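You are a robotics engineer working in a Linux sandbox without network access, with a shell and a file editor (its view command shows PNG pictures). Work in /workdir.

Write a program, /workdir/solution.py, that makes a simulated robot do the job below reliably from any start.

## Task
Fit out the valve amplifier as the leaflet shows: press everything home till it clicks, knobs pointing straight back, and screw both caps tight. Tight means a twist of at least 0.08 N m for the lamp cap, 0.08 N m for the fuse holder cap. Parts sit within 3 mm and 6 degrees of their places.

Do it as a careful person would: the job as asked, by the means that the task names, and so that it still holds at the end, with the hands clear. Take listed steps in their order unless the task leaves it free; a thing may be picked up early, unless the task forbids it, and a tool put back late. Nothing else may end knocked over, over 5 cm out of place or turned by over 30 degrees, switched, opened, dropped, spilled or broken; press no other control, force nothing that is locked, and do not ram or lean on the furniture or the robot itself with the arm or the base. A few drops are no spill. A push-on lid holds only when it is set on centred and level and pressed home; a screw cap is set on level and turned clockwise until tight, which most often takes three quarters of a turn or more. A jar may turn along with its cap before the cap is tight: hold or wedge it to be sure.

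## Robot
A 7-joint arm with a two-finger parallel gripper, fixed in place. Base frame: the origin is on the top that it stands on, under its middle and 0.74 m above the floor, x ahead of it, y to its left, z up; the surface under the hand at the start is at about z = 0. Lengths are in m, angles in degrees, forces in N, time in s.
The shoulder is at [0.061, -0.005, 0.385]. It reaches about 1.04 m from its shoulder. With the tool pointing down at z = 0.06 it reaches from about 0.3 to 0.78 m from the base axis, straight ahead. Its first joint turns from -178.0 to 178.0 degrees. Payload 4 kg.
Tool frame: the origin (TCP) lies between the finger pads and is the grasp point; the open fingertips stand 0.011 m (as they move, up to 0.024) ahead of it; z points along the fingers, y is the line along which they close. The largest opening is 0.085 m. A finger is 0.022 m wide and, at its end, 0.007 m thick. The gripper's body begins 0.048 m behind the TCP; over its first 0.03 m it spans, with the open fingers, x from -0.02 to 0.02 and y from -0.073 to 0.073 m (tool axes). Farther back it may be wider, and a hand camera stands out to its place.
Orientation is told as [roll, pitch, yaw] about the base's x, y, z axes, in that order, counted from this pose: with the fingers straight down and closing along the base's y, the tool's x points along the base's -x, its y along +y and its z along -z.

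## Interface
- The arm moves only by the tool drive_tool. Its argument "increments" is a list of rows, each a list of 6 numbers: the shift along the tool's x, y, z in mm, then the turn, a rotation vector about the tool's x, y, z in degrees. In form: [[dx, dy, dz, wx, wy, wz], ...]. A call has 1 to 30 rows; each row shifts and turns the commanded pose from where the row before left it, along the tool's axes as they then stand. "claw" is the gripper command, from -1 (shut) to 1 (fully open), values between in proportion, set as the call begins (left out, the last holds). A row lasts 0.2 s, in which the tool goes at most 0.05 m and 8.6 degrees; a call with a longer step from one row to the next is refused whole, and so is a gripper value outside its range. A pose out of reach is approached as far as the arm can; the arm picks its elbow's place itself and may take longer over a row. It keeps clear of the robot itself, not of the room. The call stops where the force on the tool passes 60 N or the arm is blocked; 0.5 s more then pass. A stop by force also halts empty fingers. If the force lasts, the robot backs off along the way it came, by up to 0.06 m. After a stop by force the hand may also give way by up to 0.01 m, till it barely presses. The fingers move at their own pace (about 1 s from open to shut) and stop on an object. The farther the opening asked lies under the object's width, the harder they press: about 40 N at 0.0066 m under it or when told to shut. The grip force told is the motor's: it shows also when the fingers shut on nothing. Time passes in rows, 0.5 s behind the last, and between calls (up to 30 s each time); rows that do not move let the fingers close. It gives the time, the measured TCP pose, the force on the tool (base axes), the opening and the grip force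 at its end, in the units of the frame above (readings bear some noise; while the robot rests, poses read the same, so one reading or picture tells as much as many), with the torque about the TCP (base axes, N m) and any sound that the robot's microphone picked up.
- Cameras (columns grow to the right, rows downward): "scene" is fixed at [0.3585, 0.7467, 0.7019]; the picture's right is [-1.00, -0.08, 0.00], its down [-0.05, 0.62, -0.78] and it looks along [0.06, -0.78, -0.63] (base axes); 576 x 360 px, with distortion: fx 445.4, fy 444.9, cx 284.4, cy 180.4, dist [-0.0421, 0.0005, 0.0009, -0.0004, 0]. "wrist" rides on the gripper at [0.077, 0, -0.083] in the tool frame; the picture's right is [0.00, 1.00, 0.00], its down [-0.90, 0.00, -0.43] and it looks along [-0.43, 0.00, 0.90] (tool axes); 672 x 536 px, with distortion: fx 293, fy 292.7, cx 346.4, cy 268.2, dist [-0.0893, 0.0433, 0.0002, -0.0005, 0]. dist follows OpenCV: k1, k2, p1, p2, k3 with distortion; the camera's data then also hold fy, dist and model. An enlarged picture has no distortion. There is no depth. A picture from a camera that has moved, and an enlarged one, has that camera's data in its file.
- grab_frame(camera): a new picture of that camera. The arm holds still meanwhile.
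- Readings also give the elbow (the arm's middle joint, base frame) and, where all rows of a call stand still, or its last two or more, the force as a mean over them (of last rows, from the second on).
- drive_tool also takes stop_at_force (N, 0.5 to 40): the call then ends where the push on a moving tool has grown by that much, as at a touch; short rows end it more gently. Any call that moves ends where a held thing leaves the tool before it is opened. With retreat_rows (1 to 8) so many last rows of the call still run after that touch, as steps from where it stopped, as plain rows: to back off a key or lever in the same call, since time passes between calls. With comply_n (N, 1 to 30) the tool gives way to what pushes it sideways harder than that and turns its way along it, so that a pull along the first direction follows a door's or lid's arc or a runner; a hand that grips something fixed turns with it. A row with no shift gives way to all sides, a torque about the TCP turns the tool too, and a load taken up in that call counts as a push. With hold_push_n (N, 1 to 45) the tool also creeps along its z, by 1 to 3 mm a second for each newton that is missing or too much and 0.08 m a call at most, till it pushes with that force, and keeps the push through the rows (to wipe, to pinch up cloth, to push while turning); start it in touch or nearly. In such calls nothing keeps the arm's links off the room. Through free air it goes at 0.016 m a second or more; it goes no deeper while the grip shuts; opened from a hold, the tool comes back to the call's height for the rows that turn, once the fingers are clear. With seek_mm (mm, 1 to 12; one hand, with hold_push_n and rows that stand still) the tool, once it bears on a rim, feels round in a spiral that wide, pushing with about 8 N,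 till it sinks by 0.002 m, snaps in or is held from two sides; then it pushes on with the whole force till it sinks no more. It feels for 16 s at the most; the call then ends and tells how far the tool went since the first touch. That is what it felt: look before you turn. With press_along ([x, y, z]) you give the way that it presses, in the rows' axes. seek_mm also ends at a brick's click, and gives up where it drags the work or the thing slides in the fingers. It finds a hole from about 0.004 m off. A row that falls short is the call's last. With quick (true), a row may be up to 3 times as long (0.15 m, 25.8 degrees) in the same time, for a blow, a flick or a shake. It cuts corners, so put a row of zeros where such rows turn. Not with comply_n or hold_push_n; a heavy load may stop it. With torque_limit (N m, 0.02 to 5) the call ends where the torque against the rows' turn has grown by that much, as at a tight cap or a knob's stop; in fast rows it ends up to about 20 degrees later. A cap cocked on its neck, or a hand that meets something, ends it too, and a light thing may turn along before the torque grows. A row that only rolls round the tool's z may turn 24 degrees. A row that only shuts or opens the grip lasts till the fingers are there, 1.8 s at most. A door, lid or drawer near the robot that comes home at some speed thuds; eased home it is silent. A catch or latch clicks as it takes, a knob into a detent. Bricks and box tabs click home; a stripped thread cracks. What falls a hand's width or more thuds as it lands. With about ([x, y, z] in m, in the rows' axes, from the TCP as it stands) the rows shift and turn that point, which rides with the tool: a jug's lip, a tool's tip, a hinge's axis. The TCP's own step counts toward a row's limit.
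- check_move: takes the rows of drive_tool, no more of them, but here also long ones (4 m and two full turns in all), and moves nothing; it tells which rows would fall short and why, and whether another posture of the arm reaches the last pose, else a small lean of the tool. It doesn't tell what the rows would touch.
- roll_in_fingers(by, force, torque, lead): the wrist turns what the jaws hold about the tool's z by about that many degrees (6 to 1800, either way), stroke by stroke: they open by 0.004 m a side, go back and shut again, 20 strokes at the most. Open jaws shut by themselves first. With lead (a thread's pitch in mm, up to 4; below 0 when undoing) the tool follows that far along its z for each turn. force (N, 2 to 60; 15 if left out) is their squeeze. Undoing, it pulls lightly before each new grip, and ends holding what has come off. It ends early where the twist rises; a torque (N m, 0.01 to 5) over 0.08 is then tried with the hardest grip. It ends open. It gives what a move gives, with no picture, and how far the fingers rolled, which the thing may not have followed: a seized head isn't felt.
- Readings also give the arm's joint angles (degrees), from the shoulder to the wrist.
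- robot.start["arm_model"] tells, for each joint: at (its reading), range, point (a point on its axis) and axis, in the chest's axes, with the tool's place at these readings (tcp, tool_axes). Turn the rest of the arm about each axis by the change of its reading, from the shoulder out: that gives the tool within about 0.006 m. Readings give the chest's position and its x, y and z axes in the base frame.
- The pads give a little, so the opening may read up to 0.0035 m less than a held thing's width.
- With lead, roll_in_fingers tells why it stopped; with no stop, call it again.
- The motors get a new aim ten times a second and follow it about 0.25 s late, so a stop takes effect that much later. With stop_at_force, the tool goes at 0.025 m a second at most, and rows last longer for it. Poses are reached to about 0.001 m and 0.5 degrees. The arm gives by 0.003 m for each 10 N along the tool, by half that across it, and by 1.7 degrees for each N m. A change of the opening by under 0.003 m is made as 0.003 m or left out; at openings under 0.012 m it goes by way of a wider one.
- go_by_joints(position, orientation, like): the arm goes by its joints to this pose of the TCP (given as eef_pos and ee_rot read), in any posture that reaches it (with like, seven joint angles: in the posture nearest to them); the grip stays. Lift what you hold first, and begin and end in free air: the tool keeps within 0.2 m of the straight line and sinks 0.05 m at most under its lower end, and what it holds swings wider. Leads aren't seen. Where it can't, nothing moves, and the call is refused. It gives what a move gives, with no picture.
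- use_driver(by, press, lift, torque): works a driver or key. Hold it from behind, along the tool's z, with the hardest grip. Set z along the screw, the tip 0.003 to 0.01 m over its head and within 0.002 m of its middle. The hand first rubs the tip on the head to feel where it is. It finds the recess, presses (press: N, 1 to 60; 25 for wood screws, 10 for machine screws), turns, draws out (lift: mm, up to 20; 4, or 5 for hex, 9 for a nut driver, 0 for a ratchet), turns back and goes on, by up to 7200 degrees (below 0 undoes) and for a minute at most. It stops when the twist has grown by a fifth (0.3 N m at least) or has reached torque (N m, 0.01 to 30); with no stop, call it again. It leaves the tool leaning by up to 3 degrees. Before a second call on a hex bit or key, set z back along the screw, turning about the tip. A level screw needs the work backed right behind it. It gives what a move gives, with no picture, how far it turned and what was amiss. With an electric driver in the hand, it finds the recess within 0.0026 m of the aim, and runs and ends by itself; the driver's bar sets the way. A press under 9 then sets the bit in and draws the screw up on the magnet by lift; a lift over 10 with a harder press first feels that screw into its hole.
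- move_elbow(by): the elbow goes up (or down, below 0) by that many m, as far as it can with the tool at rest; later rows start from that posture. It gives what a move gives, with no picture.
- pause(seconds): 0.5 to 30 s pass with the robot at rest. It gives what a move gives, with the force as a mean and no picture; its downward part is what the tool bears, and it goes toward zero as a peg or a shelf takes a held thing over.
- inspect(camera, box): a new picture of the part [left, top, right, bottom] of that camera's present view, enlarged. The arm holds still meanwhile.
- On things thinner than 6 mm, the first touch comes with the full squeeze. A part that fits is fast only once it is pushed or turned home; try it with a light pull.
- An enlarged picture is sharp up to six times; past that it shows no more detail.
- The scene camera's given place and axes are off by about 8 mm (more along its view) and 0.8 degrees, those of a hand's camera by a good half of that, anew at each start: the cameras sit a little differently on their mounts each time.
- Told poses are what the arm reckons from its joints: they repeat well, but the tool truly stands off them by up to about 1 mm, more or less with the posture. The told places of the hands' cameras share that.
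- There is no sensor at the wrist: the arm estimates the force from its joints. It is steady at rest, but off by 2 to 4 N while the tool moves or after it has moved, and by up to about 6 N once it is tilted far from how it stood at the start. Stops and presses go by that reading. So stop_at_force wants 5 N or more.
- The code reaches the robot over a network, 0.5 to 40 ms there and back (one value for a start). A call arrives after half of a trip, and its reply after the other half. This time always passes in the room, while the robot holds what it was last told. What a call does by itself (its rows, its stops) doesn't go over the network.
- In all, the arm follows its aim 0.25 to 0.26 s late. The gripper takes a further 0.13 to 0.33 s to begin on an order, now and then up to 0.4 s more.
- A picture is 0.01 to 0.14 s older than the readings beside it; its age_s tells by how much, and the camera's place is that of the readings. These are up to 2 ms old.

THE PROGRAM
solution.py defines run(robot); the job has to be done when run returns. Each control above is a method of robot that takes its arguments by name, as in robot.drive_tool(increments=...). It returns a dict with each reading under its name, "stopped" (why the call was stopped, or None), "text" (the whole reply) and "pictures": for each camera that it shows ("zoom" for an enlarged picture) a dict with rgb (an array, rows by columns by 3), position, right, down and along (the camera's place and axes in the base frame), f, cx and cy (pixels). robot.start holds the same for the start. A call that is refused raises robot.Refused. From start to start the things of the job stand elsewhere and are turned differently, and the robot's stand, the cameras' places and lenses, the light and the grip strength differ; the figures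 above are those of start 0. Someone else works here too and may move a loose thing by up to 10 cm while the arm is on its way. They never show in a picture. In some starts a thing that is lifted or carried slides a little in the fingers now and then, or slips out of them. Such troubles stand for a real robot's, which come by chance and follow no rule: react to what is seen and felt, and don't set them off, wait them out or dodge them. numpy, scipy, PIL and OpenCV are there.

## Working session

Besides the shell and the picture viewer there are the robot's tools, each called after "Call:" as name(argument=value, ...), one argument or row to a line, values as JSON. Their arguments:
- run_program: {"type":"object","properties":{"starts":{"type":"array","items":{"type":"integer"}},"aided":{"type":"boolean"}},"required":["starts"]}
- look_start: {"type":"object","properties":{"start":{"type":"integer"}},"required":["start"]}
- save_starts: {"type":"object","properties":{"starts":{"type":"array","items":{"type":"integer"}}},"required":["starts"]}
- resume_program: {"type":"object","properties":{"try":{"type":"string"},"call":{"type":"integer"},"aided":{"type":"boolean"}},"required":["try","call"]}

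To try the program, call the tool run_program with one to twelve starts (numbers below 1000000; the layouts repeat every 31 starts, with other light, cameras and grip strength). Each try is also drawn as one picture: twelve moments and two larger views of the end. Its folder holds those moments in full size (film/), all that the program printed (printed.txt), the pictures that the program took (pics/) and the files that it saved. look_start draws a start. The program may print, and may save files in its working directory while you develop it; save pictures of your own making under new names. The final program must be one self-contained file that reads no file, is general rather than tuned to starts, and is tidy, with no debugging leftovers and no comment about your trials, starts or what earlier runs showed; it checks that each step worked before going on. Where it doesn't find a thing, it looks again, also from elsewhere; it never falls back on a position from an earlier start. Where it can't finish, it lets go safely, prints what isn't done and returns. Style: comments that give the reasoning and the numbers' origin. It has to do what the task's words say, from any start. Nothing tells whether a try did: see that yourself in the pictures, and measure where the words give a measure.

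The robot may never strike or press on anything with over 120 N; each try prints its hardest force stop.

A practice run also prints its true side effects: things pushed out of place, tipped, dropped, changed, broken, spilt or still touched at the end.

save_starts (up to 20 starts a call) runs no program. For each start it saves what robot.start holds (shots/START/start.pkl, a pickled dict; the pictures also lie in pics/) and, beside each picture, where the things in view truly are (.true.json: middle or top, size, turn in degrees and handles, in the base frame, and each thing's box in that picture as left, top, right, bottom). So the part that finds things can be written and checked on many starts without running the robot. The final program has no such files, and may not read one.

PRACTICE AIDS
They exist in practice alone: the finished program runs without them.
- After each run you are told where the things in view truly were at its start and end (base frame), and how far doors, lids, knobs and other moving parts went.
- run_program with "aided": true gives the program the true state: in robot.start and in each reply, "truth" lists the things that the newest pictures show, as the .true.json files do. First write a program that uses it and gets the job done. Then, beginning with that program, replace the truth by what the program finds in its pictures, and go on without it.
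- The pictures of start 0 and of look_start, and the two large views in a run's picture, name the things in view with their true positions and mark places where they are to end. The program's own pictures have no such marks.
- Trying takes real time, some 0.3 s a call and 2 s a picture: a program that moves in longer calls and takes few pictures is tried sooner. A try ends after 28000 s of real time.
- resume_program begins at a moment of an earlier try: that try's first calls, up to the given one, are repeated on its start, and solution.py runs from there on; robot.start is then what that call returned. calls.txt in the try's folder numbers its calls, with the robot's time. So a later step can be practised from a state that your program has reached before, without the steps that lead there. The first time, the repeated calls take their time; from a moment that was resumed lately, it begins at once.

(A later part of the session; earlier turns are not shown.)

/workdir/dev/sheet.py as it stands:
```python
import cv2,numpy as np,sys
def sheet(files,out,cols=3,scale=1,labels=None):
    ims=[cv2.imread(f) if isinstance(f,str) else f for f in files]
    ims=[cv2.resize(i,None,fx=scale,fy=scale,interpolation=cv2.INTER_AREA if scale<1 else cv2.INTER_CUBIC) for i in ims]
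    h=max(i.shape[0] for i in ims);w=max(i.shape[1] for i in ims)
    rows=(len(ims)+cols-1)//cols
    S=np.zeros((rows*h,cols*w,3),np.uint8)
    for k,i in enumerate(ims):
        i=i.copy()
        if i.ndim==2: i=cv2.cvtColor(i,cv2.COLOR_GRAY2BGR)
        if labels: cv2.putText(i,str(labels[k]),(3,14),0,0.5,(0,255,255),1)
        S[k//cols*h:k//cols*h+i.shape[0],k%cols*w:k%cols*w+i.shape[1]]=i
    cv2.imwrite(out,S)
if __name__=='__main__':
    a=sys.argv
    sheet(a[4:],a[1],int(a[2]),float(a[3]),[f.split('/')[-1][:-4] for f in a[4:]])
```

Call:
run_program(
  starts=[0,5,9,17,22,28,1,2],
  aided=true,
)

```text
start 0: the program ran to its end; ended at 1357 s after 854 calls; force stops 0; side effects: none; picture: runs/022_start0/film.png
truly, at the start (base frame, m): amplifier chassis middle [0.356, -0.034, 0.057], turned -135.0 degrees; preamp valve middle [0.588, 0.245, 0.041], turned -136.0 degrees; valve shield middle [0.211, -0.281, 0.039], turned -135.0 degrees; preamp valve middle [0.543, 0.267, 0.011], turned -145.0 degrees; valve shield middle [0.162, -0.332, 0.022], turned 73.0 degrees; preamp valve middle [0.502, 0.161, 0.041], turned -136.0 degrees; valve shield middle [0.125, -0.384, 0.022], turned -146.0 degrees; power valve middle [0.631, 0.201, 0.05], turned -136.0 degrees; power valve middle [0.588, 0.159, 0.05], turned -136.0 degrees; rectifier valve middle [0.545, 0.117, 0.055], turned -136.0 degrees; amplifier knob middle [0.178, -0.244, 0.017], turned -115.0 degrees; amplifier knob middle [0.134, -0.288, 0.017], turned -170.0 degrees; amplifier knob middle [0.09, -0.332, 0.017], turned -85.0 degrees; amplifier knob middle [0.139, -0.222, 0.017], turned -145.0 degrees; amplifier knob middle [0.095, -0.266, 0.017], turned -105.0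 degrees; amplifier knob middle [0.051, -0.31, 0.017], turned 170.0 degrees
truly, at the end (base frame, m): amplifier chassis middle [0.356, -0.034, 0.057], turned -135.0 degrees; valve shield middle [0.461, 0.073, 0.083], turned 0.0 degrees; valve shield middle [0.422, 0.034, 0.083], turned -45.0 degrees; valve shield middle [0.383, -0.005, 0.083], turned 119.0 degrees; power valve middle [0.292, -0.094, 0.094], turned -150.0 degrees; power valve middle [0.336, -0.05, 0.094], turned 134.0 degrees; rectifier valve middle [0.248, -0.138, 0.099], turned 149.0 degrees; amplifier knob middle [0.324, 0.03, 0.064], turned -135.0 degrees; amplifier knob middle [0.386, 0.092, 0.064], turned -134.0 degrees; amplifier knob middle [0.262, -0.032, 0.064], turned -136.0 degrees; amplifier knob middle [0.355, 0.061, 0.064], turned -137.0 degrees; amplifier knob middle [0.418, 0.123, 0.064], turned -136.0 degrees; amplifier knob middle [0.293, -0.001, 0.064], turned -135.0 degrees; lamp cap middle [0.226, -0.067, 0.073], turned -89.0 degrees; fuse holder cap middle [0.193, -0.1, 0.079], turned -75.0 degrees; knob board middle [0.117, -0.279, 0.01], turned -135.0 degrees
done 19 t1357 cpu72 calls 854 rss 449 4 troubles 282:the bulb is not where it should be | 629:the preamp valve has shifted | 635:the preamp valve has shifted

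start 5: the program ran to its end; ended at 1205 s after 772 calls; force stops 0; side effects: none; picture: runs/022_start5/film.png
truly, at the start (base frame, m): amplifier chassis middle [0.284, 0.126, 0.057], turned 89.0 degrees; preamp valve middle [0.247, 0.527, 0.011], turned 167.0 degrees; valve shield middle [0.36, -0.162, 0.022], turned 101.0 degrees; preamp valve middle [0.238, 0.422, 0.041], turned -90.0 degrees; valve shield middle [0.343, -0.21, 0.039], turned -92.0 degrees; preamp valve middle [0.238, 0.362, 0.041], turned -90.0 degrees; valve shield middle [0.341, -0.275, 0.039], turned -92.0 degrees; power valve middle [0.3, 0.482, 0.05], turned -90.0 degrees; power valve middle [0.3, 0.422, 0.05], turned -90.0 degrees; rectifier valve middle [0.3, 0.362, 0.055], turned -90.0 degrees; amplifier knob middle [0.296, -0.141, 0.017], turned -72.0 degrees; amplifier knob middle [0.293, -0.202, 0.017], turned -127.0 degrees; amplifier knob middle [0.291, -0.264, 0.017], turned -42.0 degrees; amplifier knob middle [0.252, -0.151, 0.017], turned -102.0 degrees; amplifier knob middle [0.25, -0.213, 0.017], turned -62.0 degrees; amplifier knob middle [0.248, -0.275, 0.017], turned -147.0 degrees
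truly, at the end (base frame, m): amplifier chassis middle [0.285, 0.126, 0.057], turned 89.0 degrees; valve shield middle [0.285, 0.085, 0.083], turned 58.0 degrees; valve shield middle [0.283, -0.024, 0.083], turned 13.0 degrees; valve shield middle [0.284, 0.031, 0.083], turned -2.0 degrees; power valve middle [0.289, 0.212, 0.094], turned 13.0 degrees; power valve middle [0.287, 0.15, 0.094], turned -122.0 degrees; rectifier valve middle [0.29, 0.275, 0.099], turned -46.0 degrees; amplifier knob middle [0.354, 0.189, 0.064], turned 88.0 degrees; amplifier knob middle [0.35, 0.013, 0.064], turned 89.0 degrees; amplifier knob middle [0.351, 0.057, 0.064], turned 89.0 degrees; amplifier knob middle [0.353, 0.145, 0.064], turned 88.0 degrees; amplifier knob middle [0.352, 0.101, 0.064], turned 89.0 degrees; amplifier knob middle [0.348, -0.031, 0.064], turned 88.0 degrees; lamp cap middle [0.355, 0.239, 0.073], turned -1.0 degrees; fuse holder cap middle [0.357, 0.286, 0.079], turned -1.0 degrees; valve stand middle [0.27, 0.422, 0.01], turned -90.0 degrees
done 19 t1205 cpu61 calls 772 rss 403 2 troubles 580:the preamp valve has shifted | 586:the preamp valve has shifted

start 9: the program ran to its end; ended at 1438 s after 956 calls; force stops 0; side effects: none; picture: runs/022_start9/film.png
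truly, at the start (base frame, m): amplifier chassis middle [0.284, 0.147, 0.057], turned -93.0 degrees; preamp valve middle [0.193, 0.516, 0.011], turned -87.0 degrees; valve shield middle [0.348, -0.1, 0.039], turned -90.0 degrees; preamp valve middle [0.244, 0.474, 0.041], turned -92.0 degrees; valve shield middle [0.348, -0.165, 0.039], turned -90.0 degrees; preamp valve middle [0.242, 0.414, 0.041], turned -92.0 degrees; valve shield middle [0.372, -0.233, 0.022], turned 163.0 degrees; power valve middle [0.308, 0.532, 0.05], turned -92.0 degrees; power valve middle [0.306, 0.472, 0.05], turned -92.0 degrees; rectifier valve middle [0.358, 0.405, 0.015], turned -16.0 degrees; amplifier knob middle [0.298, -0.097, 0.017], turned -70.0 degrees; amplifier knob middle [0.298, -0.159, 0.017], turned -125.0 degrees; amplifier knob middle [0.298, -0.221, 0.017], turned -40.0 degrees; amplifier knob middle [0.255, -0.109, 0.017], turned -100.0 degrees; amplifier knob middle [0.255, -0.171, 0.017], turned -60.0 degrees; amplifier knob middle [0.255, -0.233, 0.017], turned -145.0 degrees
truly, at the end (base frame, m): amplifier chassis middle [0.284, 0.147, 0.057], turned -93.0 degrees; preamp valve middle [0.283, 0.188, 0.081], turned -8.0 degrees; valve shield middle [0.287, 0.242, 0.083], turned -123.0 degrees; valve shield middle [0.291, 0.297, 0.083], turned 41.0 degrees; valve shield middle [0.284, 0.187, 0.083], turned -3.0 degrees; power valve middle [0.276, 0.06, 0.094], turned -109.0 degrees; power valve middle [0.28, 0.122, 0.094], turned -123.0 degrees; rectifier valve middle [0.271, -0.002, 0.099], turned -18.0 degrees; amplifier knob middle [0.212, 0.086, 0.064], turned -94.0 degrees; amplifier knob middle [0.217, 0.174, 0.064], turned -93.0 degrees; amplifier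 knob middle [0.222, 0.262, 0.064], turned -94.0 degrees; amplifier knob middle [0.214, 0.13, 0.064], turned -93.0 degrees; amplifier knob middle [0.22, 0.218, 0.064], turned -93.0 degrees; amplifier knob middle [0.225, 0.306, 0.064], turned -93.0 degrees; lamp cap middle [0.209, 0.036, 0.073], turned -62.0 degrees; fuse holder cap middle [0.206, -0.01, 0.079], turned -64.0 degrees
done 19 t1438 cpu81 calls 956 rss 455 2 troubles 312:the bulb does not go in | 345:the bulb does not go in

start 17: the program ran to its end; ended at 1447 s after 926 calls; force stops 0; side effects: none; picture: runs/022_start17/film.png
truly, at the start (base frame, m): amplifier chassis middle [0.343, -0.056, 0.057], turned -134.0 degrees; preamp valve middle [0.58, 0.234, 0.041], turned -137.0 degrees; valve shield middle [0.25, -0.33, 0.014], turned -50.0 degrees; preamp valve middle [0.479, 0.204, 0.011], turned 108.0 degrees; valve shield middle [0.185, -0.352, 0.021], turned -101.0 degrees; preamp valve middle [0.531, 0.256, 0.011], turned 69.0 degrees; valve shield middle [0.107, -0.396, 0.022], turned 58.0 degrees; power valve middle [0.622, 0.189, 0.05], turned -137.0 degrees; power valve middle [0.578, 0.148, 0.05], turned -137.0 degrees; rectifier valve middle [0.535, 0.107, 0.055], turned -137.0 degrees; amplifier knob middle [0.177, -0.244, 0.017], turned -115.0 degrees; amplifier knob middle [0.134, -0.288, 0.017], turned -170.0 degrees; amplifier knob middle [0.09, -0.332, 0.017], turned -85.0 degrees; amplifier knob middle [0.139, -0.222, 0.017], turned -145.0 degrees; amplifier knob middle [0.095, -0.266, 0.017], turned -105.0 degrees; amplifier knob middle [0.051, -0.31, 0.017], turned 170.0 degrees
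truly, at the end (base frame, m): amplifier chassis middle [0.343, -0.056, 0.057], turned -134.0 degrees; valve shield middle [0.37, -0.026, 0.083], turned 46.0 degrees; preamp valve middle [0.37, -0.026, 0.081], turned 1.0 degrees; valve shield middle [0.408, 0.014, 0.083], turned -59.0 degrees; valve shield middle [0.446, 0.053, 0.083], turned -27.0 degrees; power valve middle [0.282, -0.118, 0.094], turned -149.0 degrees; power valve middle [0.324, -0.073, 0.094], turned -164.0 degrees; rectifier valve middle [0.238, -0.163, 0.099], turned 151.0 degrees; amplifier knob middle [0.249, -0.056, 0.064], turned -134.0 degrees; amplifier knob middle [0.371, 0.071, 0.064], turned -136.0 degrees; amplifier knob middle [0.341, 0.039, 0.064], turned -134.0 degrees; amplifier knob middle [0.31, 0.007, 0.064], turned -134.0 degrees; amplifier knob middle [0.28, -0.024, 0.064], turned -134.0 degrees; amplifier knob middle [0.402, 0.103, 0.064], turned -135.0 degrees; lamp cap middle [0.215, -0.092, 0.073], turned -89.0 degrees; fuse holder cap middle [0.182, -0.126, 0.079], turned -88.0 degrees
done 19 t1447 cpu76 calls 926 rss 437 2 troubles 609:the preamp valve is not where it should  | 733:the shield is not where it should be

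start 22: the program ran to its end; ended at 1352 s after 859 calls; force stops 1, the hardest at 60 N; side effects: none; picture: runs/022_start22/film.png
truly, at the start (base frame, m): amplifier chassis middle [0.283, 0.174, 0.057], turned -91.0 degrees; preamp valve middle [0.191, 0.543, 0.011], turned 105.0 degrees; valve shield middle [0.361, -0.109, 0.022], turned 171.0 degrees; preamp valve middle [0.238, 0.472, 0.041], turned -90.0 degrees; valve shield middle [0.348, -0.165, 0.039], turned -90.0 degrees; preamp valve middle [0.238, 0.412, 0.041], turned -90.0 degrees; valve shield middle [0.517, -0.195, 0.014], turned -172.0 degrees; power valve middle [0.3, 0.532, 0.05], turned -90.0 degrees; power valve middle [0.3, 0.472, 0.05], turned -90.0 degrees; rectifier valve middle [0.3, 0.412, 0.055], turned -90.0 degrees; amplifier knob middle [0.298, -0.097, 0.017], turned -70.0 degrees; amplifier knob middle [0.298, -0.159, 0.017], turned -125.0 degrees; amplifier knob middle [0.298, -0.221, 0.017], turned -40.0 degrees; amplifier knob middle [0.255, -0.109, 0.017], turned -100.0 degrees; amplifier knob middle [0.255, -0.171, 0.017], turned -60.0 degrees; amplifier knob middle [0.255, -0.233, 0.017], turned -145.0 degrees
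truly, at the end (base frame, m): amplifier chassis middle [0.283, 0.174, 0.057], turned -91.0 degrees; preamp valve middle [0.28, 0.214, 0.082], turned 152.0 degrees; valve shield middle [0.281, 0.214, 0.083], turned -45.0 degrees; valve shield middle [0.282, 0.324, 0.083], turned -91.0 degrees; valve shield middle [0.282, 0.269, 0.083], turned -140.0 degrees; power valve middle [0.28, 0.087, 0.094], turned -106.0 degrees; power valve middle [0.28, 0.149, 0.094], turned -121.0 degrees; rectifier valve middle [0.279, 0.025, 0.099], turned -165.0 degrees; amplifier knob middle [0.214, 0.11, 0.064], turned -90.0 degrees; amplifier knob middle [0.216, 0.33, 0.064], turned -90.0 degrees; amplifier knob middle [0.214, 0.154, 0.064], turned -90.0 degrees; amplifier knob middle [0.215, 0.242, 0.064], turned -88.0 degrees; amplifier knob middle [0.216, 0.286, 0.064], turned -92.0 degrees; amplifier knob middle [0.215, 0.198, 0.064], turned -89.0 degrees; lamp cap middle [0.213, 0.06, 0.073], turned -46.0 degrees; fuse holder cap middle [0.213, 0.013, 0.079], turned -45.0 degrees
done 19 t1352 cpu84 calls 859 rss 401 3 troubles 301:the bulb is not where it should be | 700:the arm did not arrive | 703:the arm did not arrive

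start 28: the program ran to its end; ended at 921 s after 633 calls; force stops 1, the hardest at 60 N; side effects: none; picture: runs/022_start28/film.png
truly, at the start (base frame, m): amplifier chassis middle [0.28, 0.21, 0.057], turned -90.0 degrees; preamp valve middle [0.238, 0.582, 0.041], turned -90.0 degrees; valve shield middle [0.369, -0.054, 0.022], turned 150.0 degrees; preamp valve middle [0.238, 0.522, 0.041], turned -90.0 degrees; valve shield middle [0.348, -0.115, 0.039], turned -90.0 degrees; preamp valve middle [0.226, 0.417, 0.011], turned 166.0 degrees; valve shield middle [0.348, -0.18, 0.039], turned -90.0 degrees; power valve middle [0.3, 0.582, 0.05], turned -90.0 degrees; power valve middle [0.3, 0.522, 0.05], turned -90.0 degrees; rectifier valve middle [0.3, 0.462, 0.055], turned -90.0 degrees; amplifier knob middle [0.298, -0.047, 0.017], turned -70.0 degrees; amplifier knob middle [0.298, -0.109, 0.017], turned -125.0 degrees; amplifier knob middle [0.298, -0.171, 0.017], turned -40.0 degrees; amplifier knob middle [0.255, -0.059, 0.017], turned -100.0 degrees; amplifier knob middle [0.255, -0.121, 0.017], turned -60.0 degrees; amplifier knob middle [0.255, -0.183, 0.017], turned -145.0 degrees
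truly, at the end (base frame, m): amplifier chassis middle [0.28, 0.21, 0.057], turned -90.0 degrees; mains fuse middle [0.212, 0.048, 0.068], turned -25.0 degrees; preamp valve middle [0.238, 0.582, 0.041], turned -90.0 degrees; valve shield middle [0.367, -0.05, 0.022], turned 128.0 degrees; preamp valve middle [0.238, 0.522, 0.041], turned -90.0 degrees; valve shield middle [0.347, -0.114, 0.039], turned -91.0 degrees; preamp valve middle [0.226, 0.417, 0.011], turned 166.0 degrees; valve shield middle [0.345, -0.179, 0.039], turned -91.0 degrees; power valve middle [0.3, 0.582, 0.05], turned -90.0 degrees; power valve middle [0.3, 0.522, 0.05], turned -90.0 degrees; rectifier valve middle [0.3, 0.462, 0.055], turned -90.0 degrees; amplifier knob middle [0.212, 0.145, 0.064], turned -89.0 degrees; amplifier knob middle [0.212, 0.365, 0.064], turned -90.0 degrees; amplifier knob middle [0.212, 0.277, 0.064], turned -91.0 degrees; amplifier knob middle [0.212, 0.189, 0.064], turned -90.0 degrees; amplifier knob middle [0.212, 0.321, 0.064], turned -89.0 degrees
done 7 t920 cpu97 calls 633 rss 423 10 troubles 257:the bulb has shifted | 267:the fingers met something | 297:the bulb is not where it should be

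start 1: the program ran to its end; ended at 1203 s after 786 calls; force stops 0; side effects: none; picture: runs/022_start1/film.png
truly, at the start (base frame, m): amplifier chassis middle [0.28, 0.21, 0.057], turned -90.0 degrees; preamp valve middle [0.24, 0.586, 0.041], turned -93.0 degrees; valve shield middle [0.434, -0.108, 0.014], turned -59.0 degrees; preamp valve middle [0.194, 0.597, 0.01], turned 158.0 degrees; valve shield middle [0.348, -0.115, 0.039], turned -90.0 degrees; preamp valve middle [0.186, 0.504, 0.011], turned 62.0 degrees; valve shield middle [0.348, -0.18, 0.039], turned -90.0 degrees; power valve middle [0.302, 0.583, 0.05], turned -93.0 degrees; power valve middle [0.299, 0.523, 0.05], turned -93.0 degrees; rectifier valve middle [0.295, 0.463, 0.055], turned -93.0 degrees; amplifier knob middle [0.298, -0.047, 0.017], turned -70.0 degrees; amplifier knob middle [0.298, -0.109, 0.017], turned -125.0 degrees; amplifier knob middle [0.298, -0.171, 0.017], turned -40.0 degrees; amplifier knob middle [0.255, -0.059, 0.017], turned -100.0 degrees; amplifier knob middle [0.255, -0.121, 0.017], turned -60.0 degrees; amplifier knob middle [0.255, -0.183, 0.017], turned -145.0 degrees
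truly, at the end (base frame, m): amplifier chassis middle [0.28, 0.21, 0.057], turned -90.0 degrees; valve shield middle [0.278, 0.25, 0.083], turned 30.0 degrees; valve shield middle [0.278, 0.36, 0.083], turned -29.0 degrees; preamp valve middle [0.278, 0.25, 0.081], turned 37.0 degrees; valve shield middle [0.278, 0.305, 0.083], turned 60.0 degrees; power valve middle [0.278, 0.123, 0.094], turned -135.0 degrees; power valve middle [0.278, 0.185, 0.094], turned -165.0 degrees; rectifier valve middle [0.278, 0.06, 0.099], turned -165.0 degrees; amplifier knob middle [0.212, 0.145, 0.064], turned -91.0 degrees; amplifier knob middle [0.212, 0.321, 0.064], turned -90.0 degrees; amplifier knob middle [0.212, 0.233, 0.064], turned -90.0 degrees; amplifier knob middle [0.212, 0.189, 0.064], turned -89.0 degrees; amplifier knob middle [0.212, 0.277, 0.064], turned -90.0 degrees; amplifier knob middle [0.212, 0.365, 0.064], turned -89.0 degrees; lamp cap middle [0.212, 0.095, 0.073], turned -45.0 degrees; fuse holder cap middle [0.212, 0.048, 0.079], turned -45.0 degrees
done 19 t1203 cpu63 calls 786 rss 436 1 troubles 576:the preamp valve has shifted

start 2: the program ran to its end; ended at 1316 s after 875 calls; force stops 0; side effects: none; picture: runs/022_start2/film.png
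truly, at the start (base frame, m): amplifier chassis middle [0.274, 0.21, 0.057], turned -88.0 degrees; preamp valve middle [0.238, 0.582, 0.041], turned -90.0 degrees; valve shield middle [0.35, -0.021, 0.022], turned -178.0 degrees; preamp valve middle [0.189, 0.516, 0.01], turned -162.0 degrees; valve shield middle [0.34, -0.118, 0.039], turned -94.0 degrees; preamp valve middle [0.238, 0.462, 0.041], turned -90.0 degrees; valve shield middle [0.336, -0.182, 0.039], turned -94.0 degrees; power valve middle [0.3, 0.582, 0.05], turned -90.0 degrees; power valve middle [0.3, 0.522, 0.05], turned -90.0 degrees; rectifier valve middle [0.3, 0.462, 0.055], turned -90.0 degrees; amplifier knob middle [0.295, -0.046, 0.017], turned -74.0 degrees; amplifier knob middle [0.291, -0.108, 0.017], turned -129.0 degrees; amplifier knob middle [0.287, -0.17, 0.017], turned -44.0 degrees; amplifier knob middle [0.252, -0.055, 0.017], turned -104.0 degrees; amplifier knob middle [0.247, -0.117, 0.017], turned -64.0 degrees; amplifier knob middle [0.243, -0.179, 0.017], turned -149.0 degrees
truly, at the end (base frame, m): amplifier chassis middle [0.274, 0.21, 0.057], turned -88.0 degrees; preamp valve middle [0.266, 0.359, 0.081], turned 122.0 degrees; valve shield middle [0.35, -0.025, 0.022], turned -96.0 degrees; preamp valve middle [0.189, 0.516, 0.01], turned -162.0 degrees; preamp valve middle [0.246, 0.253, 0.062], turned 12.0 degrees; power valve middle [0.3, 0.582, 0.05], turned -90.0 degrees; power valve middle [0.3, 0.522, 0.05], turned -90.0 degrees; rectifier valve middle [0.3, 0.462, 0.055], turned -90.0 degrees; amplifier knob middle [0.208, 0.142, 0.064], turned -88.0 degrees; amplifier knob middle [0.202, 0.318, 0.064], turned -92.0 degrees; amplifier knob middle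 [0.203, 0.274, 0.064], turned -88.0 degrees; amplifier knob middle [0.206, 0.186, 0.064], turned -89.0 degrees; amplifier knob middle [0.205, 0.23, 0.064], turned -88.0 degrees; amplifier knob middle [0.2, 0.362, 0.064], turned -87.0 degrees; lamp cap middle [0.21, 0.092, 0.073], turned -43.0 degrees; fuse holder cap middle [0.212, 0.045, 0.079], turned -43.0 degrees
done 11 t1316 cpu79 calls 875 rss 433 13 troubles 266:the arm did not arrive | 271:the bulb is not where it should be | 614:the preamp valve does not click
```

```bash
cd /workdir; grep -n -A70 "seat 7" runs/022_start28/ev.txt | cut -c1-170
```

```text
73:252 t372 == seat 7 bulb
74-252 t372 PLAN bulb (293 -229 5) LY179/89 c15.2 END a90 h13 tilt8 -> lay cpu3
75-257 t383  glance bulb 39/70 d (-0.8 3.0 0.0) a2.8 z5.3   
76-257 t383 TROUBLE the bulb has shifted
77-259 t386 PLAN bulb (292 -226 5) LY-178/89 c14.8 END a90 h13 tilt8 -> lay cpu2
78-263 t392  glance bulb 39/68 d (0.3 0.4 0.0) a2.0 z5.3   
79-267 t397 TROUBLE the fingers met something
80-285 t416 study (292.9 -222.1) missing {}
81-285 t416 PLAN bulb (293 -229 5) LY-178/90 c15.4 DRAG (-100.0 0.0 0.0) tilt17 cpu3
82-290 t428  glance bulb 95/94 d (0.4 -0.6 -0.0) a0.9 z5.5   
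83-297 t440  glance bulb 37/9 d (-0.4 2.2 0.0) a0.6 z5.5   FAIL
84-297 t440 TROUBLE the bulb is not where it should be
85-317 t464 study (193.5 -229.8) missing {'bulb': 1}
86-327 t480 examine bulb (206 -226 5) LY-175/88 55/54 ok 
87-327 t480 PLAN bulb (206 -226 5) LY-175/88 c11.1 DRAG (-54.2 9.6 0.0) tilt15 cpu3
88-331 t488  glance bulb 94/91 d (-0.1 -0.5 -0.0) a0.4 z5.5   
89-336 t496 STOP stopped in row 9: the force on the tool passed its limit at 60 N (the readings are from after the stop); the c
90-338 t497  glance bulb 36/0 d (-2.1 0.8 0.0) a1.0 z5.5   FAIL
91-338 t497 TROUBLE the bulb is not where it should be
92-358 t521 study (152.5 -218.0) missing {'bulb': 1}
93-368 t536 examine bulb (175 -216 6) LY168/88 83/77 ok 
94-368 t536 PLAN bulb (175 -216 6) LY168/88 c8.6 DRAG (-24.6 4.3 0.0) tilt7 cpu2
95-373 t549  glance bulb 98/82 d (0.2 0.7 -0.0) a0.8 z5.6   
96-380 t558  glance bulb 12/0 d (6.3 -1.7 0.0) a1.3 z5.6   FAIL
97-380 t558 TROUBLE the bulb is not where it should be
98-401 t588 study (150.9 -211.7) missing {'bulb': 1}
99-411 t604 examine bulb (177 -212 6) LY164/88 83/78 ok 
100-411 t604 PLAN bulb (177 -212 6) LY164/88 c8.4 DRAG (-30.0 0.0 0.0) tilt7 cpu2
101-416 t612  glance bulb 88/89 d (0.3 0.2 -0.0) a0.5 z5.9   
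102-423 t621  glance bulb 90/88 d (1.9 -0.7 -0.1) a0.5 z5.8   
103-423 t621 PLAN bulb (149 -212 6) LY165/88 c8.4 a105 h25 tilt17 -> lay cpu2
104-427 t627  glance bulb 93/85 d (0.1 0.0 -0.0) a0.2 z5.8   
105-431 t632  grip w8.9/11.0 f40 off (0.0 0.4 -0.5)
106-436 t638  held 99/72 d (-0.5 -0.2 0.1) a1.6  TAKEN 
107-441 t644  glance bulb 94/80 d (1.6 -0.9 0.4) a2.3 z5.7   
108-441 t644 PLAN bulb (31 -391 5) LY-119/89 c6.5 a37 h13 tilt52 -> seat cpu2
109-445 t653  glance bulb 93/90 d (-0.3 -0.6 -0.0) a0.4 z5.7   
110-451 t661 TROUBLE the fingers did not get hold of the bulb
111-469 t678  glance bulb 25/0 d (0.1 -0.4 0.6) a3.5 z5.7   FAIL
112-469 t678 study (31.8 -392.0) missing {'bulb': 1}
113-478 t690 examine bulb (38 -381 6) LY-121/88 92/81 ok 
114-478 t690 PLAN bulb (38 -381 6) LY-121/88 c6.5 a45 h13 tilt43 -> seat cpu2
115-482 t699  glance bulb 96/90 d (-0.2 -0.5 -0.0) a0.2 z5.5   
116-488 t707 TROUBLE the fingers did not get hold of the bulb
117-506 t724  glance bulb 11/0 d (3.6 -2.2 0.1) a2.3 z5.5   FAIL
118-506 t724 study (38.3 -381.8) missing {'bulb': 1}
119-515 t737 examine bulb (54 -376 5) LY-105/88 85/83 ok 
120-515 t737 PLAN bulb (54 -376 5) LY-105/88 c6.6 a45 h13 tilt43 -> seat cpu2
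121-520 t751  glance bulb 96/57 d (-0.9 -1.0 -0.1) a0.4 z5.4   
122-526 t758 TROUBLE the fingers did not get hold of the bulb
123-545 t778  glance bulb 15/0 d (-1.1 -1.6 -0.1) a4.4 z5.4   FAIL
124-545 t778 study (53.6 -378.0) missing {'bulb': 1}
125-554 t792 examine bulb (59 -356 6) LY-101/88 92/83 ok 
126-554 t792 PLAN bulb (59 -356 6) LY-101/88 c6.2 a45 h13 tilt43 -> seat cpu2
127-559 t806  glance bulb 97/58 d (-0.7 -1.8 -0.1) a0.1 z5.7   
128-563 t810  grip w8.4/11.0 f40 off (-0.5 0.8 0.0)
129-569 t824  held 91/36 d (-1.9 1.6 1.8) a6.2  TAKEN 
130-570 t824  refit s0.86 (-0.5 0.5 0.0) 0.18
131-575 t828  held 87/45 d (-0.2 0.3 0.6) a0.4  TAKEN 
132-577 t830 STOP stopped in row 2: the held thing left the tool; the commanded pose is now the measured one
133-577 t830 TROUBLE the part slipped out of the fingers
134-598 t857 study (227.0 80.1) missing {'bulb': 1}
135-620 t905 examine bulb (147 176 6) LY169/88 60/77 ok 
136-620 t905 PLAN None cpu3
137-620 t905 PLAN None cpu0
138-620 t905 TROUBLE the fingers cannot get at the bulb
139-632 t919 study (147.7 176.6) missing {}
140-632 t919 GAVE UP gave up on the bulb
```

```bash
cd /workdir; grep -A90 "seat 10" runs/022_start2/ev.txt | cut -c1-170
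```

```text
555 t896 == seat 10 preamp valve
555 t896 PLAN preamp valve (238 582 40) up1 c0.2 a0 h24 tilt1 -> seat cpu0
561 t909  glance preamp valve 87/77 d (-1.2 0.1 0.0) a0.0 z12.7  T(-1.0 0.5 -0.8)/0 
565 t915  grip w20.8/21.0 f40 off (-0.0 -0.3 -0.0)
570 t925  held 77/88 d (-0.5 -0.5 1.2) a1.4  TAKEN T(0.1 1.7 1.3)/1
571 t925  refit s0.76 (0.7 0.1 0.0) 0.06
577 t932  inserted foot (0.2 0.6 54.0) clicks 1
580 t935  glance preamp valve 85/78 d (-0.1 0.4 -0.0) a0.4 z52.6  T(-0.3 2.2 -0.9)/0 
580 t935 == seat 11 preamp valve
580 t935 PLAN preamp valve (238 463 40) up1 c0.2 a0 h24 tilt1 -> seat cpu0
584 t942  glance preamp valve 70/67 d (2.5 0.1 0.0) a0.1 z12.8  T(2.7 1.2 -0.7)/0 
588 t948  grip w21.1/21.0 f40 off (-0.2 0.8 -1.4)
593 t957  held 72/93 d (-2.6 -3.5 -1.3) a8.4  TAKEN T(-2.6 -2.2 -1.7)/1
594 t957  refit s0.77 (-0.3 -0.2 0.0) 0.01
598 t965 STOP stopped in row 2: it sank and bears again, or is held from two sides; the commanded pose is now the measured o
601 t969  inserted foot (-0.7 -2.8 59.5) clicks 0
604 t972  glance preamp valve 67/53 d (0.8 1.8 0.0) a1.0 z58.7   
614 t988  top press False
614 t988 TROUBLE the preamp valve does not click
631 t1004 study (268.3 306.8) missing {}
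631 t1004 PLAN preamp valve (268 305 86) up2 c0.2 a0 h24 tilt2 -> seat cpu0
638 t1018  glance preamp valve 37/35 d (-0.2 -0.5 0.0) a0.0 z58.7   
644 t1027 TROUBLE the fingers did not get hold of the preamp valve
662 t1044 study (268.1 305.2) missing {}
662 t1044 PLAN preamp valve (268 305 86) up3 c0.2 a0 h24 tilt3 -> seat cpu0
665 t1048  glance preamp valve 41/37 d (-2.2 0.6 -0.0) a0.0 z58.9   
671 t1057 TROUBLE the fingers did not get hold of the preamp valve
688 t1072 study (265.9 306.5) missing {}
688 t1072 PLAN preamp valve (266 305 86) up6 c0.2 a0 h24 tilt6 -> seat cpu0
695 t1088  glance preamp valve 46/27 d (0.4 1.0 0.0) a0.0 z58.9   
701 t1096 TROUBLE the fingers did not get hold of the preamp valve
720 t1116 study (267.2 306.5) missing {}
720 t1116 PLAN preamp valve (267 307 86) up8 c0.2 a0 h24 tilt8 -> seat cpu0
723 t1120  glance preamp valve 33/47 d (-2.8 1.5 -0.0) a0.0 z59.1   
723 t1120 TROUBLE the preamp valve has shifted
724 t1122 PLAN preamp valve (265 308 86) up8 c0.2 a0 h24 tilt8 -> seat cpu0
727 t1125  glance preamp valve 33/39 d (0.4 -1.1 0.0) a0.0 z59.1   
733 t1133 TROUBLE the fingers did not get hold of the preamp valve
752 t1155 study (265.6 307.5) missing {}
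752 t1155 PLAN preamp valve (267 306 86) up9 c0.2 a0 h24 tilt9 -> seat cpu0
759 t1169  glance preamp valve 47/24 d (-0.5 0.5 0.0) a0.1 z59.1   
765 t1178 TROUBLE the fingers did not get hold of the preamp valve
782 t1194 study (266.8 307.0) missing {}
782 t1194 PLAN preamp valve (266 306 86) up10 c0.3 a0 h24 tilt10 -> seat cpu0
786 t1204  glance preamp valve 54/44 d (-0.9 4.3 -0.0) a0.0 z59.3   
786 t1204 TROUBLE the preamp valve has shifted
787 t1206 PLAN preamp valve (265 310 86) up10 c0.3 a0 h24 tilt10 -> seat cpu0
790 t1209  glance preamp valve 41/50 d (-0.6 -2.6 0.0) a0.0 z59.3   
796 t1217 TROUBLE the fingers did not get hold of the preamp valve
815 t1238 study (265.4 308.4) missing {}
815 t1238 PLAN preamp valve (265 306 86) up9 c0.3 a0 h24 tilt9 -> seat cpu0
819 t1247  glance preamp valve 32/33 d (0.5 2.0 -0.0) a0.0 z59.2   
825 t1256 TROUBLE the fingers did not get hold of the preamp valve
843 t1274 study (265.7 308.5) missing {}
843 t1274 PLAN preamp valve (267 307 86) up10 c0.4 a0 h24 tilt10 -> seat cpu0
850 t1289  glance preamp valve 33/28 d (-1.5 -0.1 -0.0) a0.0 z59.2   
856 t1298 TROUBLE the fingers did not get hold of the preamp valve
874 t1314 study (265.7 307.7) missing {}
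874 t1314 GAVE UP gave up on the preamp valve
```

```bash
cd /workdir; python3 dev/rn.py 3 0.7 22:2 584 593 594 604 631 638; sed -n '/^583 /,/^615 /p' runs/022_start2/log.txt | cut -c1-210
```

```text
583 go_by  t 942.5 [241.4, 462.2, 114.9] [0, 0, 0] F [0.4, 1.9, -0.1] Tz 0.03 w 33.1 0 q [66, 47, -3, 96, 4, 37, 108]  
584 inspect
   #  glance preamp valve 70/67 d (2.5 0.1 0.0) a0.1 z12.8  T(2.7 1.2 -0.7)/0 
585 drive incre=9 stop_=7.0 t 944.9 [244.1, 462.4, 72.9] [0, -1, 0] F [0.2, 0.9, 0.9] Tz 0.2 w 33.1 0 q [67, 51, -3, 96, 6, 32, 107]  
586 drive incre=2 stop_=7.0 t 945.8 [244.0, 462.0, 66.1] [0, -1, 0] F [0.4, 0.7, 2.7] Tz 0.11 w 33.1 0 q [67, 52, -3, 96, 6, 31, 106]  
587 drive incre=2 stop_=7.0 t 946.7 [244.2, 463.4, 63.1] [0, 0, 0] F [0.0, 1.1, 0.8] Tz 0.06 w 33.6 0 q [66, 53, -3, 96, 6, 31, 107]  
588 drive incre=1 claw=-0.81 t 948.1 [244.2, 463.3, 63.0] [0, 0, 0] F [0.0, 1.1, 0.8] Tz 0.06 w 21.1 40 q [66, 53, -3, 96, 6, 31, 107]  
   #  grip w21.1/21.0 f40 off (-0.2 0.8 -1.4)
589 drive incre=5 t 949.6 [244.4, 462.4, 82.5] [0, 0, 0] F [1.0, 2.0, -1.6] Tz -0.08 w 21.1 39 q [66, 50, -4, 96, 6, 34, 107]  
590 drive incre=19 t 954.0 [266.9, 302.9, 172.9] [0, 0, -118] F [0.6, 1.9, 0.9] Tz 0.09 w 20.8 40 q [75, 31, 27, 121, -24, 34, 31]  
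591 go_by  t 956.0 [267.0, 302.1, 172.5] [0, 0, -118] F [0.0, -1.4, 0.1] Tz -0.12 w 20.8 40 q [56, 29, 0, 120, 0, 31, 6]  
592 drive incre=2 t 956.9 [267.2, 302.1, 133.6] [0, 0, -118] F [1.0, 0.8, 0.2] Tz 0.14 w 20.8 40 q [55, 35, 0, 122, 0, 23, 7]  
593 inspect
   #  held 72/93 d (-2.6 -3.5 -1.3) a8.4  TAKEN T(-2.6 -2.2 -1.7)/1
594 grab_frame
   #  refit s0.77 (-0.3 -0.2 0.0) 0.01
595 drive incre=2 t 958.0 [265.1, 298.8, 129.8] [0, 9, -118] F [2.0, 0.7, 0.2] Tz -0.05 w 20.8 40 q [53, 33, -2, 131, 0, 7, 8]  
596 drive incre=2 t 959.0 [265.2, 298.8, 123.0] [0, 9, -118] F [0.2, -0.2, 1.2] Tz 0.17 w 20.8 39 q [53, 34, -2, 131, 0, 6, 8]  
597 drive incre=5 stop_=7.0 t 960.4 [266.5, 299.3, 117.6] [0, 9, -118] F [0.8, 2.4, 1.9] Tz 0.15 w 20.8 40 q [52, 35, -2, 131, 0, 5, 8]  stopped in row 4: the force on the tool changed by as much as was aske
598 drive incre=2 hold_=10 seek_=3 t 965.4 [265.3, 294.9, 110.4] [0, 9, -118] F [0.6, 0.2, 1.2] Tz 0.21 w 20.8 40 q [52, 36, -3, 133, 0, 2, 8]  stopped in row 2: it sank and bears again, or is held from two sid
   # STOP stopped in row 2: it sank and bears again, or is held from two sides; the commanded pose is now the measured o
599 drive incre=4 hold_=16 t 966.7 [265.0, 294.8, 110.2] [0, 10, -118] F [-1.5, -2.5, 15.4] Tz 0.18 w 20.8 40 q [52, 36, -2, 133, 0, 1, 8]  
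600 drive incre=4 hold_=26 t 968.0 [264.6, 295.3, 110.1] [0, 10, -118] F [-4.3, -4.5, 25.8] Tz 0.21 w 20.8 40 q [52, 36, -2, 133, 0, 0, 8]  
601 drive incre=3 hold_=3 t 969.2 [264.9, 295.4, 110.2] [0, 9, -118] F [1.3, 0.7, 1.5] Tz 0.15 w 20.8 40 q [52, 36, -3, 133, 0, 2, 8]  
   #  inserted foot (-0.7 -2.8 59.5) clicks 0
602 drive incre=1 claw=-0.22 t 970.3 [264.9, 295.4, 110.2] [0, 10, -118] F [1.5, 0.7, 1.4] Tz 0.15 w 33.6 0 q [52, 36, -3, 133, 0, 2, 8]  
603 drive incre=5 t 971.9 [265.6, 295.2, 159.8] [0, 10, -118] F [-0.6, 0.6, -1.1] Tz -0.18 w 33.6 0 q [51, 28, -3, 131, 0, 12, 8]  
604 inspect
   #  glance preamp valve 67/53 d (0.8 1.8 0.0) a1.0 z58.7   
605 drive incre=1 claw=-1.0 t 973.3 [265.6, 295.3, 159.5] [0, 10, -118] F [-0.6, 0.6, -1.2] Tz -0.16 w 0.0 32 q [51, 28, -3, 131, 0, 12, 8]  
606 drive incre=17 t 977.3 [269.0, 305.7, 168.8] [0, 0, 0] F [1.1, 1.0, -1.6] Tz 0.03 w 0.0 32 q [29, 36, -38, 118, 36, 38, 89]  
607 go_by  t 979.5 [268.5, 305.5, 168.6] [0, 0, 0] F [0.1, -0.7, -0.1] Tz 0.03 w 0.0 32 q [51, 30, -6, 119, 6, 31, 119]  
608 drive incre=3 stop_=7.0 t 980.6 [268.9, 305.3, 154.0] [0, 0, 0] F [-0.1, -0.2, 1.8] Tz 0.15 w 0.0 32 q [51, 32, -6, 120, 6, 28, 119]  
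609 drive incre=2 stop_=7.0 t 981.6 [269.2, 305.6, 147.1] [0, 0, 0] F [1.3, -0.3, 0.1] Tz 0.07 w 0.0 32 q [52, 33, -5, 120, 7, 27, 118]  
610 drive incre=2 stop_=7.0 t 982.5 [268.8, 305.5, 141.9] [0, 0, 0] F [0.9, 0.6, 0.9] Tz -0.1 w 0.0 32 q [52, 34, -5, 120, 7, 26, 118]  
611 drive incre=4 stop_=7.0 t 983.8 [269.1, 305.4, 134.8] [0, 0, 0] F [0.9, 0.4, 0.8] Tz 0.01 w 0.0 32 q [52, 35, -5, 121, 7, 24, 117]  
612 drive incre=4 hold_=20 t 985.2 [269.1, 305.8, 116.0] [0, 0, 0] F [2.1, 0.6, 1.0] Tz -0.01 w 0.0 32 q [52, 38, -4, 121, 8, 21, 117]  
613 drive incre=3 hold_=3 t 986.3 [269.0, 305.6, 114.9] [0, 0, 0] F [1.4, 0.5, 0.1] Tz 0.03 w 0.0 32 q [52, 38, -4, 121, 8, 21, 117]  
614 drive incre=7 t 988.2 [268.4, 305.7, 183.7] [0, 0, 0] F [1.4, 0.9, -1.0] Tz -0.01 w 0.0 32 q [49, 29, -8, 118, 7, 34, 118]  
   #  top press False
   # TROUBLE the preamp valve does not click
615 drive incre=1 claw=1.0 t 990.4 [268.2, 305.6, 183.6] [0, 0, 0] F [1.6, 0.9, -1.1] Tz -0.01 w 85.2 0 q [49, 28, -8, 118, 7, 34, 118]  
```

View /workdir/view/a.png

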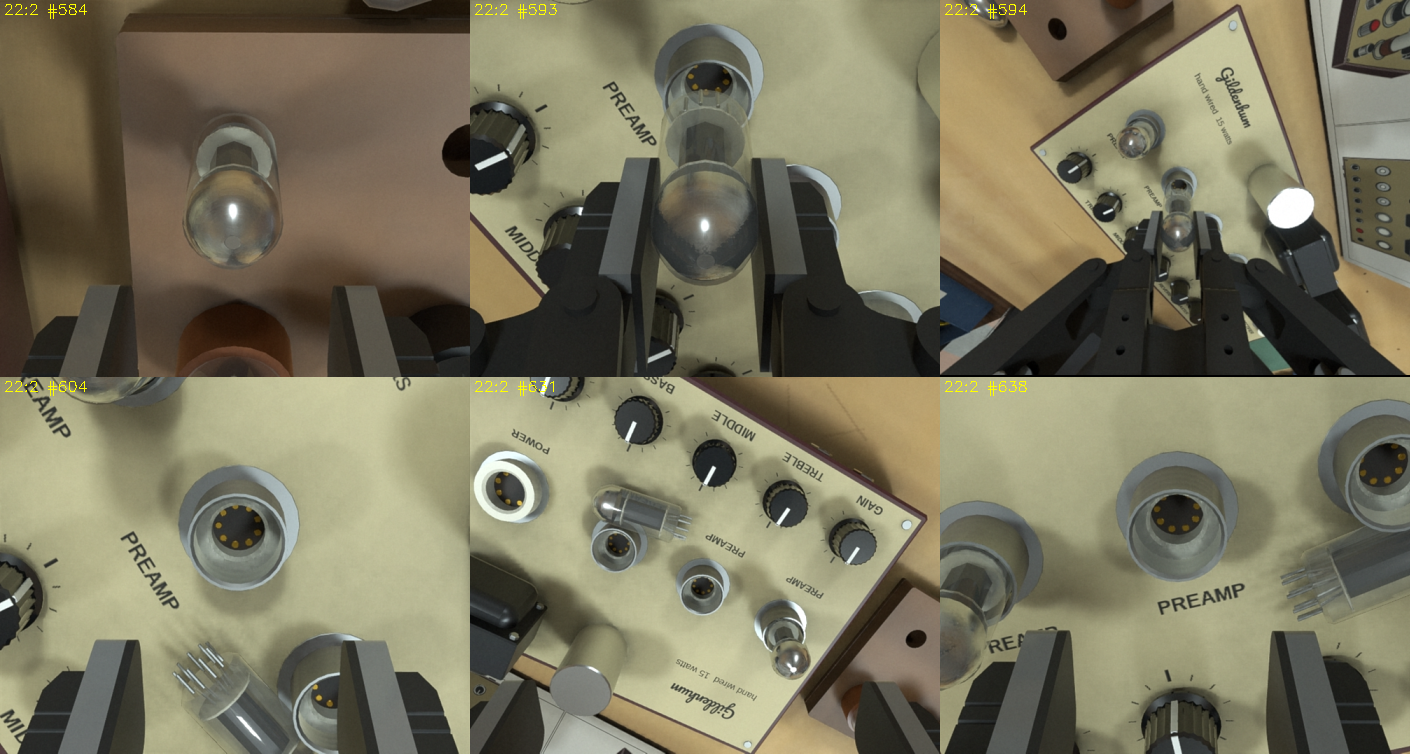

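```bash
cd /workdir; cat src/40_*.py | sed -n 1,150p; cat dev/e4.py
```

```text
# --------------------------------------------------------------------------------------
# Finding and fitting edges
# --------------------------------------------------------------------------------------

def edge_normals(picture, points, tangents, pose=None):
    """Pixel places of edge points, and the unit normals of the edges there."""
    px = picture.project(points, pose)
    along = unit(picture.project(points + 0.1 * MM * tangents, pose) - px)
    return px, along[..., ::-1] * [1, -1]


def edge_strength(picture, px, normals):
    """How steeply the picture changes across the normals, less what it changes along the edges."""
    xx, xy, yy = np.moveaxis(sample(picture.tensor, px), -1, 0)
    nx, ny = np.moveaxis(normals, -1, 0)
    across = xx * nx * nx + 2 * xy * nx * ny + yy * ny * ny
    return np.sqrt(np.maximum(0, 3 * across - 2 * (xx + yy)))


class EdgeScan:
    """The edges that a picture shows within `reach` (mm) of a model's, along their normals."""

    def __init__(self, picture, state, x, edges, spread, reach):
        pose, camera = state(x, picture)
        points, tangents = edges(picture, pose)
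        px, normals = edge_normals(picture, pose.place(points), tangents @ pose.rot.T, camera)
        seen = picture.shows(px)
        self.count = seen.sum()
        if self.count < 4:
            return
        points, px, normals = points[seen], px[seen], normals[seen]
        self.per_mm = MM / np.median(picture.pixel_size(pose.place(points)))
        self.reach = max(reach * self.per_mm, 1.5)
        offsets = np.arange(-np.ceil(self.reach + 1), np.ceil(self.reach + 1) + 0.1, 0.5)
        strength = edge_strength(picture, px[:, None] + offsets[:, None] * normals[:, None],
                                 normals[:, None])
        before, here, after = strength[:, :-2], strength[:, 1:-1], strength[:, 2:]
        self.peaks = np.where((here > before) & (here >= after), here, 0)
        self.offsets = offsets[1:-1] + np.clip(
            0.25 * (after - before) / np.maximum(2 * here - before - after, 1e-9), -0.5, 0.5)
        self.weights = self.peaks ** 2 / (self.peaks ** 2 + (3 * picture.grain) ** 2)
        # Pixels that each point moves along its normal when a parameter changes by its spread.
        nudged = [state(x + step, picture) for step in np.diag(spread * 1e-3)]
        self.slopes = 1e3 * np.transpose([dot(picture.project(p.place(points), c) - px, normals)
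                                          for p, c in nudged])

    def nearest(self):
        """For each point, the offset (pixels) of the best edge near it, and its weight (0 to 1)."""
        best = (np.sqrt(self.peaks) * np.exp(-(self.offsets / self.reach) ** 2)).argmax(1)
        return self.offsets[np.arange(self.count), best], self.weights[np.arange(self.count), best]

    def agreement(self, steps, within):
        """For each step of the parameters, the weight of the points that land near an edge."""
        width = max(within * self.per_mm, 0.8) * 2
        columns = np.arange(self.weights.shape[1])
        near = np.minimum(self.weights[::2] @ np.exp(-((columns - columns[:, None]) / width) ** 2), 1)
        index = np.clip(2 * self.slopes[::2] @ steps.T + columns.mean() + 0.5, 0, columns[-1])
        return np.take_along_axis(near, index.astype(int), 1).sum(0)


def best_step(scans, size):
    """The step (in spreads) that lays most points on edges, by random trials that close in on the
    best ones. Unlike least squares it is not caught by streaks and flutes near the true edges."""
    random, steps = np.random.default_rng(0), np.zeros((1, size))
    for scatter, within in ((1, 0.9), (0.35, 0.6), (0.15, 0.4), (0.07, 0.3)):
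        steps = np.resize(steps, (1500, size)) + scatter * random.normal(size=(1500, size))
        score = sum(scan.agreement(steps, within) for scan in scans)
        steps = steps[np.argsort(-score * np.exp(-0.01 * dot(steps, steps)))[:30]]
    return steps[0]


def fit_edges(pictures, state, edges, spread, reaches, search=False):
    """Fits a model's edges to pictures, by weighted least squares with ever smaller reach.

    state(x, picture) gives the model's pose and the camera's for parameters x, which start at
    0 and are expected to stay within `spread`. edges(picture, pose) gives the points and
    tangents in sight, in the model's frame. `reaches` are the distances in mm that an edge may
    be off, round by round; with `search` the first round tries the whole spread.
    Returns x and the share of points that lie on an edge.
    """
    spread = np.asarray(spread, float)
    x, support = np.zeros(len(spread)), 0.0
    for number, reach in enumerate(reaches):
        scans = [EdgeScan(picture, state, x, edges, spread, reach) for picture in pictures]
        scans = [scan for scan in scans if scan.count >= 4]
        if not scans:
            return x, 0.0
        if search and number == 0:
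            x = spread * best_step(scans, len(x))
            continue
        rows, gaps, weights, hits = [], [], [], []
        for scan in scans:
            offsets, weight = scan.nearest()
            # Neighbouring points share their errors, so each counts as good to 2/3 of the reach.
            rows.append(scan.slopes / (scan.reach / 1.5))
            gaps.append(offsets / (scan.reach / 1.5))
            weights.append(weight)
            hits.append(weight * (np.abs(offsets) < max(0.4 * scan.per_mm, 1.0)))
        rows, gaps, weights = np.vstack(rows), np.concatenate(gaps), np.concatenate(weights)
        step = np.zeros(len(x))
        for _ in range(4):
            trusted = rows.T * (weights / (1 + (2 * (gaps - rows @ step)) ** 2))
            step = np.linalg.solve(trusted @ rows + np.eye(len(x)), trusted @ gaps - x / spread)
        x, support = x + step * spread, float(np.concatenate(hits).mean())
    return x, support


class Plan:
    """A level grid over part of the bench, onto which pictures are laid as if seen from above."""

    def __init__(self, middle, half, cell):
        self.middle, self.cell, self.low = middle, cell, middle[:2] - half
        self.count = int(round(2 * half / cell))
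        steps = np.arange(self.count) * cell
        self.xy = self.low + np.stack(np.meshgrid(steps, steps), -1)

    def index(self, points):
        """Column and row (as fractions) of points."""
        return (np.asarray(points)[..., :2] - self.low) / self.cell

    def lay(self, picture, z):
        """The picture's tones on the level plane at this height, and where it shows that plane."""
        px = picture.project(np.dstack([self.xy, np.full(self.xy.shape[:2], z)]))
        blur = 0.4 * self.cell / max(picture.pixel_size(np.r_[self.xy.mean((0, 1)), z]), 1e-5)
        tone = cv2.GaussianBlur(picture.tone(), (0, 0), np.clip(blur, 0.1, 3))
        return sample(tone, px), picture.shows(px)

    def edge_field(self, pictures, z):
        """Mean edge direction of the pictures on a plane, as a vector of twice the angle (so an
        edge's sign does not count). Its length nears 1 for any clear edge, whatever the contrast."""
        total, views = 0, 0
        for picture in pictures:
            tone, seen = self.lay(picture, z)
            seen = cv2.erode(seen.astype(np.uint8), np.ones((5, 5)))
            dx, dy = (cv2.Sobel(tone, -1, *order, scale=1 / 8) for order in ((1, 0), (0, 1)))
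            xx, xy, yy = dot(dx, dx), dot(dx, dy), dot(dy, dy)
            total = total + np.dstack([xx - yy, 2 * xy]) * (seen / (xx + yy + 0.25 ** 2))[..., None]
            views = views + seen
        return (total / np.maximum(views, min(len(pictures), 1.5))[..., None]).astype(np.float32)

    def match(self, field, edges, yaws):
        """For each cell, the best agreement (up to 1) of a flat pattern of edges, and its yaw."""
        points, tangents = edges
        half = int(norm(points[:, :2]).max() / self.cell) + 2
        best, best_yaw = np.full(field.shape[:2], -1, np.float32), np.zeros(field.shape[:2])
        for yaw in yaws:
            column, row = np.round((points @ about(UP, yaw).T)[:, :2] / self.cell).astype(int).T + half
            doubled = heading(2 * (bearing(tangents) + yaw + 90)) / len(points)
            score = 0
            for channel in range(2):
import glob,re,sys,numpy as np,collections
V=r'\((\S+) (\S+) (\S+)\)'
acc=collections.defaultdict(list)
for d in sorted(sum([glob.glob('../runs/%s_*/ev.txt'%r) for r in sys.argv[1:]],[])):
    L=open(d).read().split('\n'); off=[]; rows=[]; kind=None
    for i,l in enumerate(L):
        if m:=re.search(r'PLAN (\w+)',l): kind=m[1]+('*' if 'LY' in l else ''); seat='-> seat' in l
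        if (m:=re.search(r'glance .* z(\S+) .*T'+V,l)) and float(m[1])>45 and abs(float(m[4]))<2: off.append(np.array(m.groups()[1:],float))
        if (m:=re.search(r'held \S+ d '+V+'.*T'+V+r'/(\d+)',l)) and seat and int(m[7])<20: rows.append((kind,np.array(m.groups()[:3],float),np.array(m.groups()[3:6],float)))
    if off:
      for k,dd,T in rows: acc[k].append((T-np.mean(off,0),dd))
for k,v in acc.items():
    T=np.array([a for a,b in v]); d=np.array([b for a,b in v])
    print(k,len(v),[(w,round(float(np.sqrt((((T-(1-w)*d)[:,:2])**2).sum(1).mean())),2)) for w in (0,.25,.5,.75,1)],'dz',(T-d)[:,2].mean().round(2),T[:,2].mean().round(2))
```

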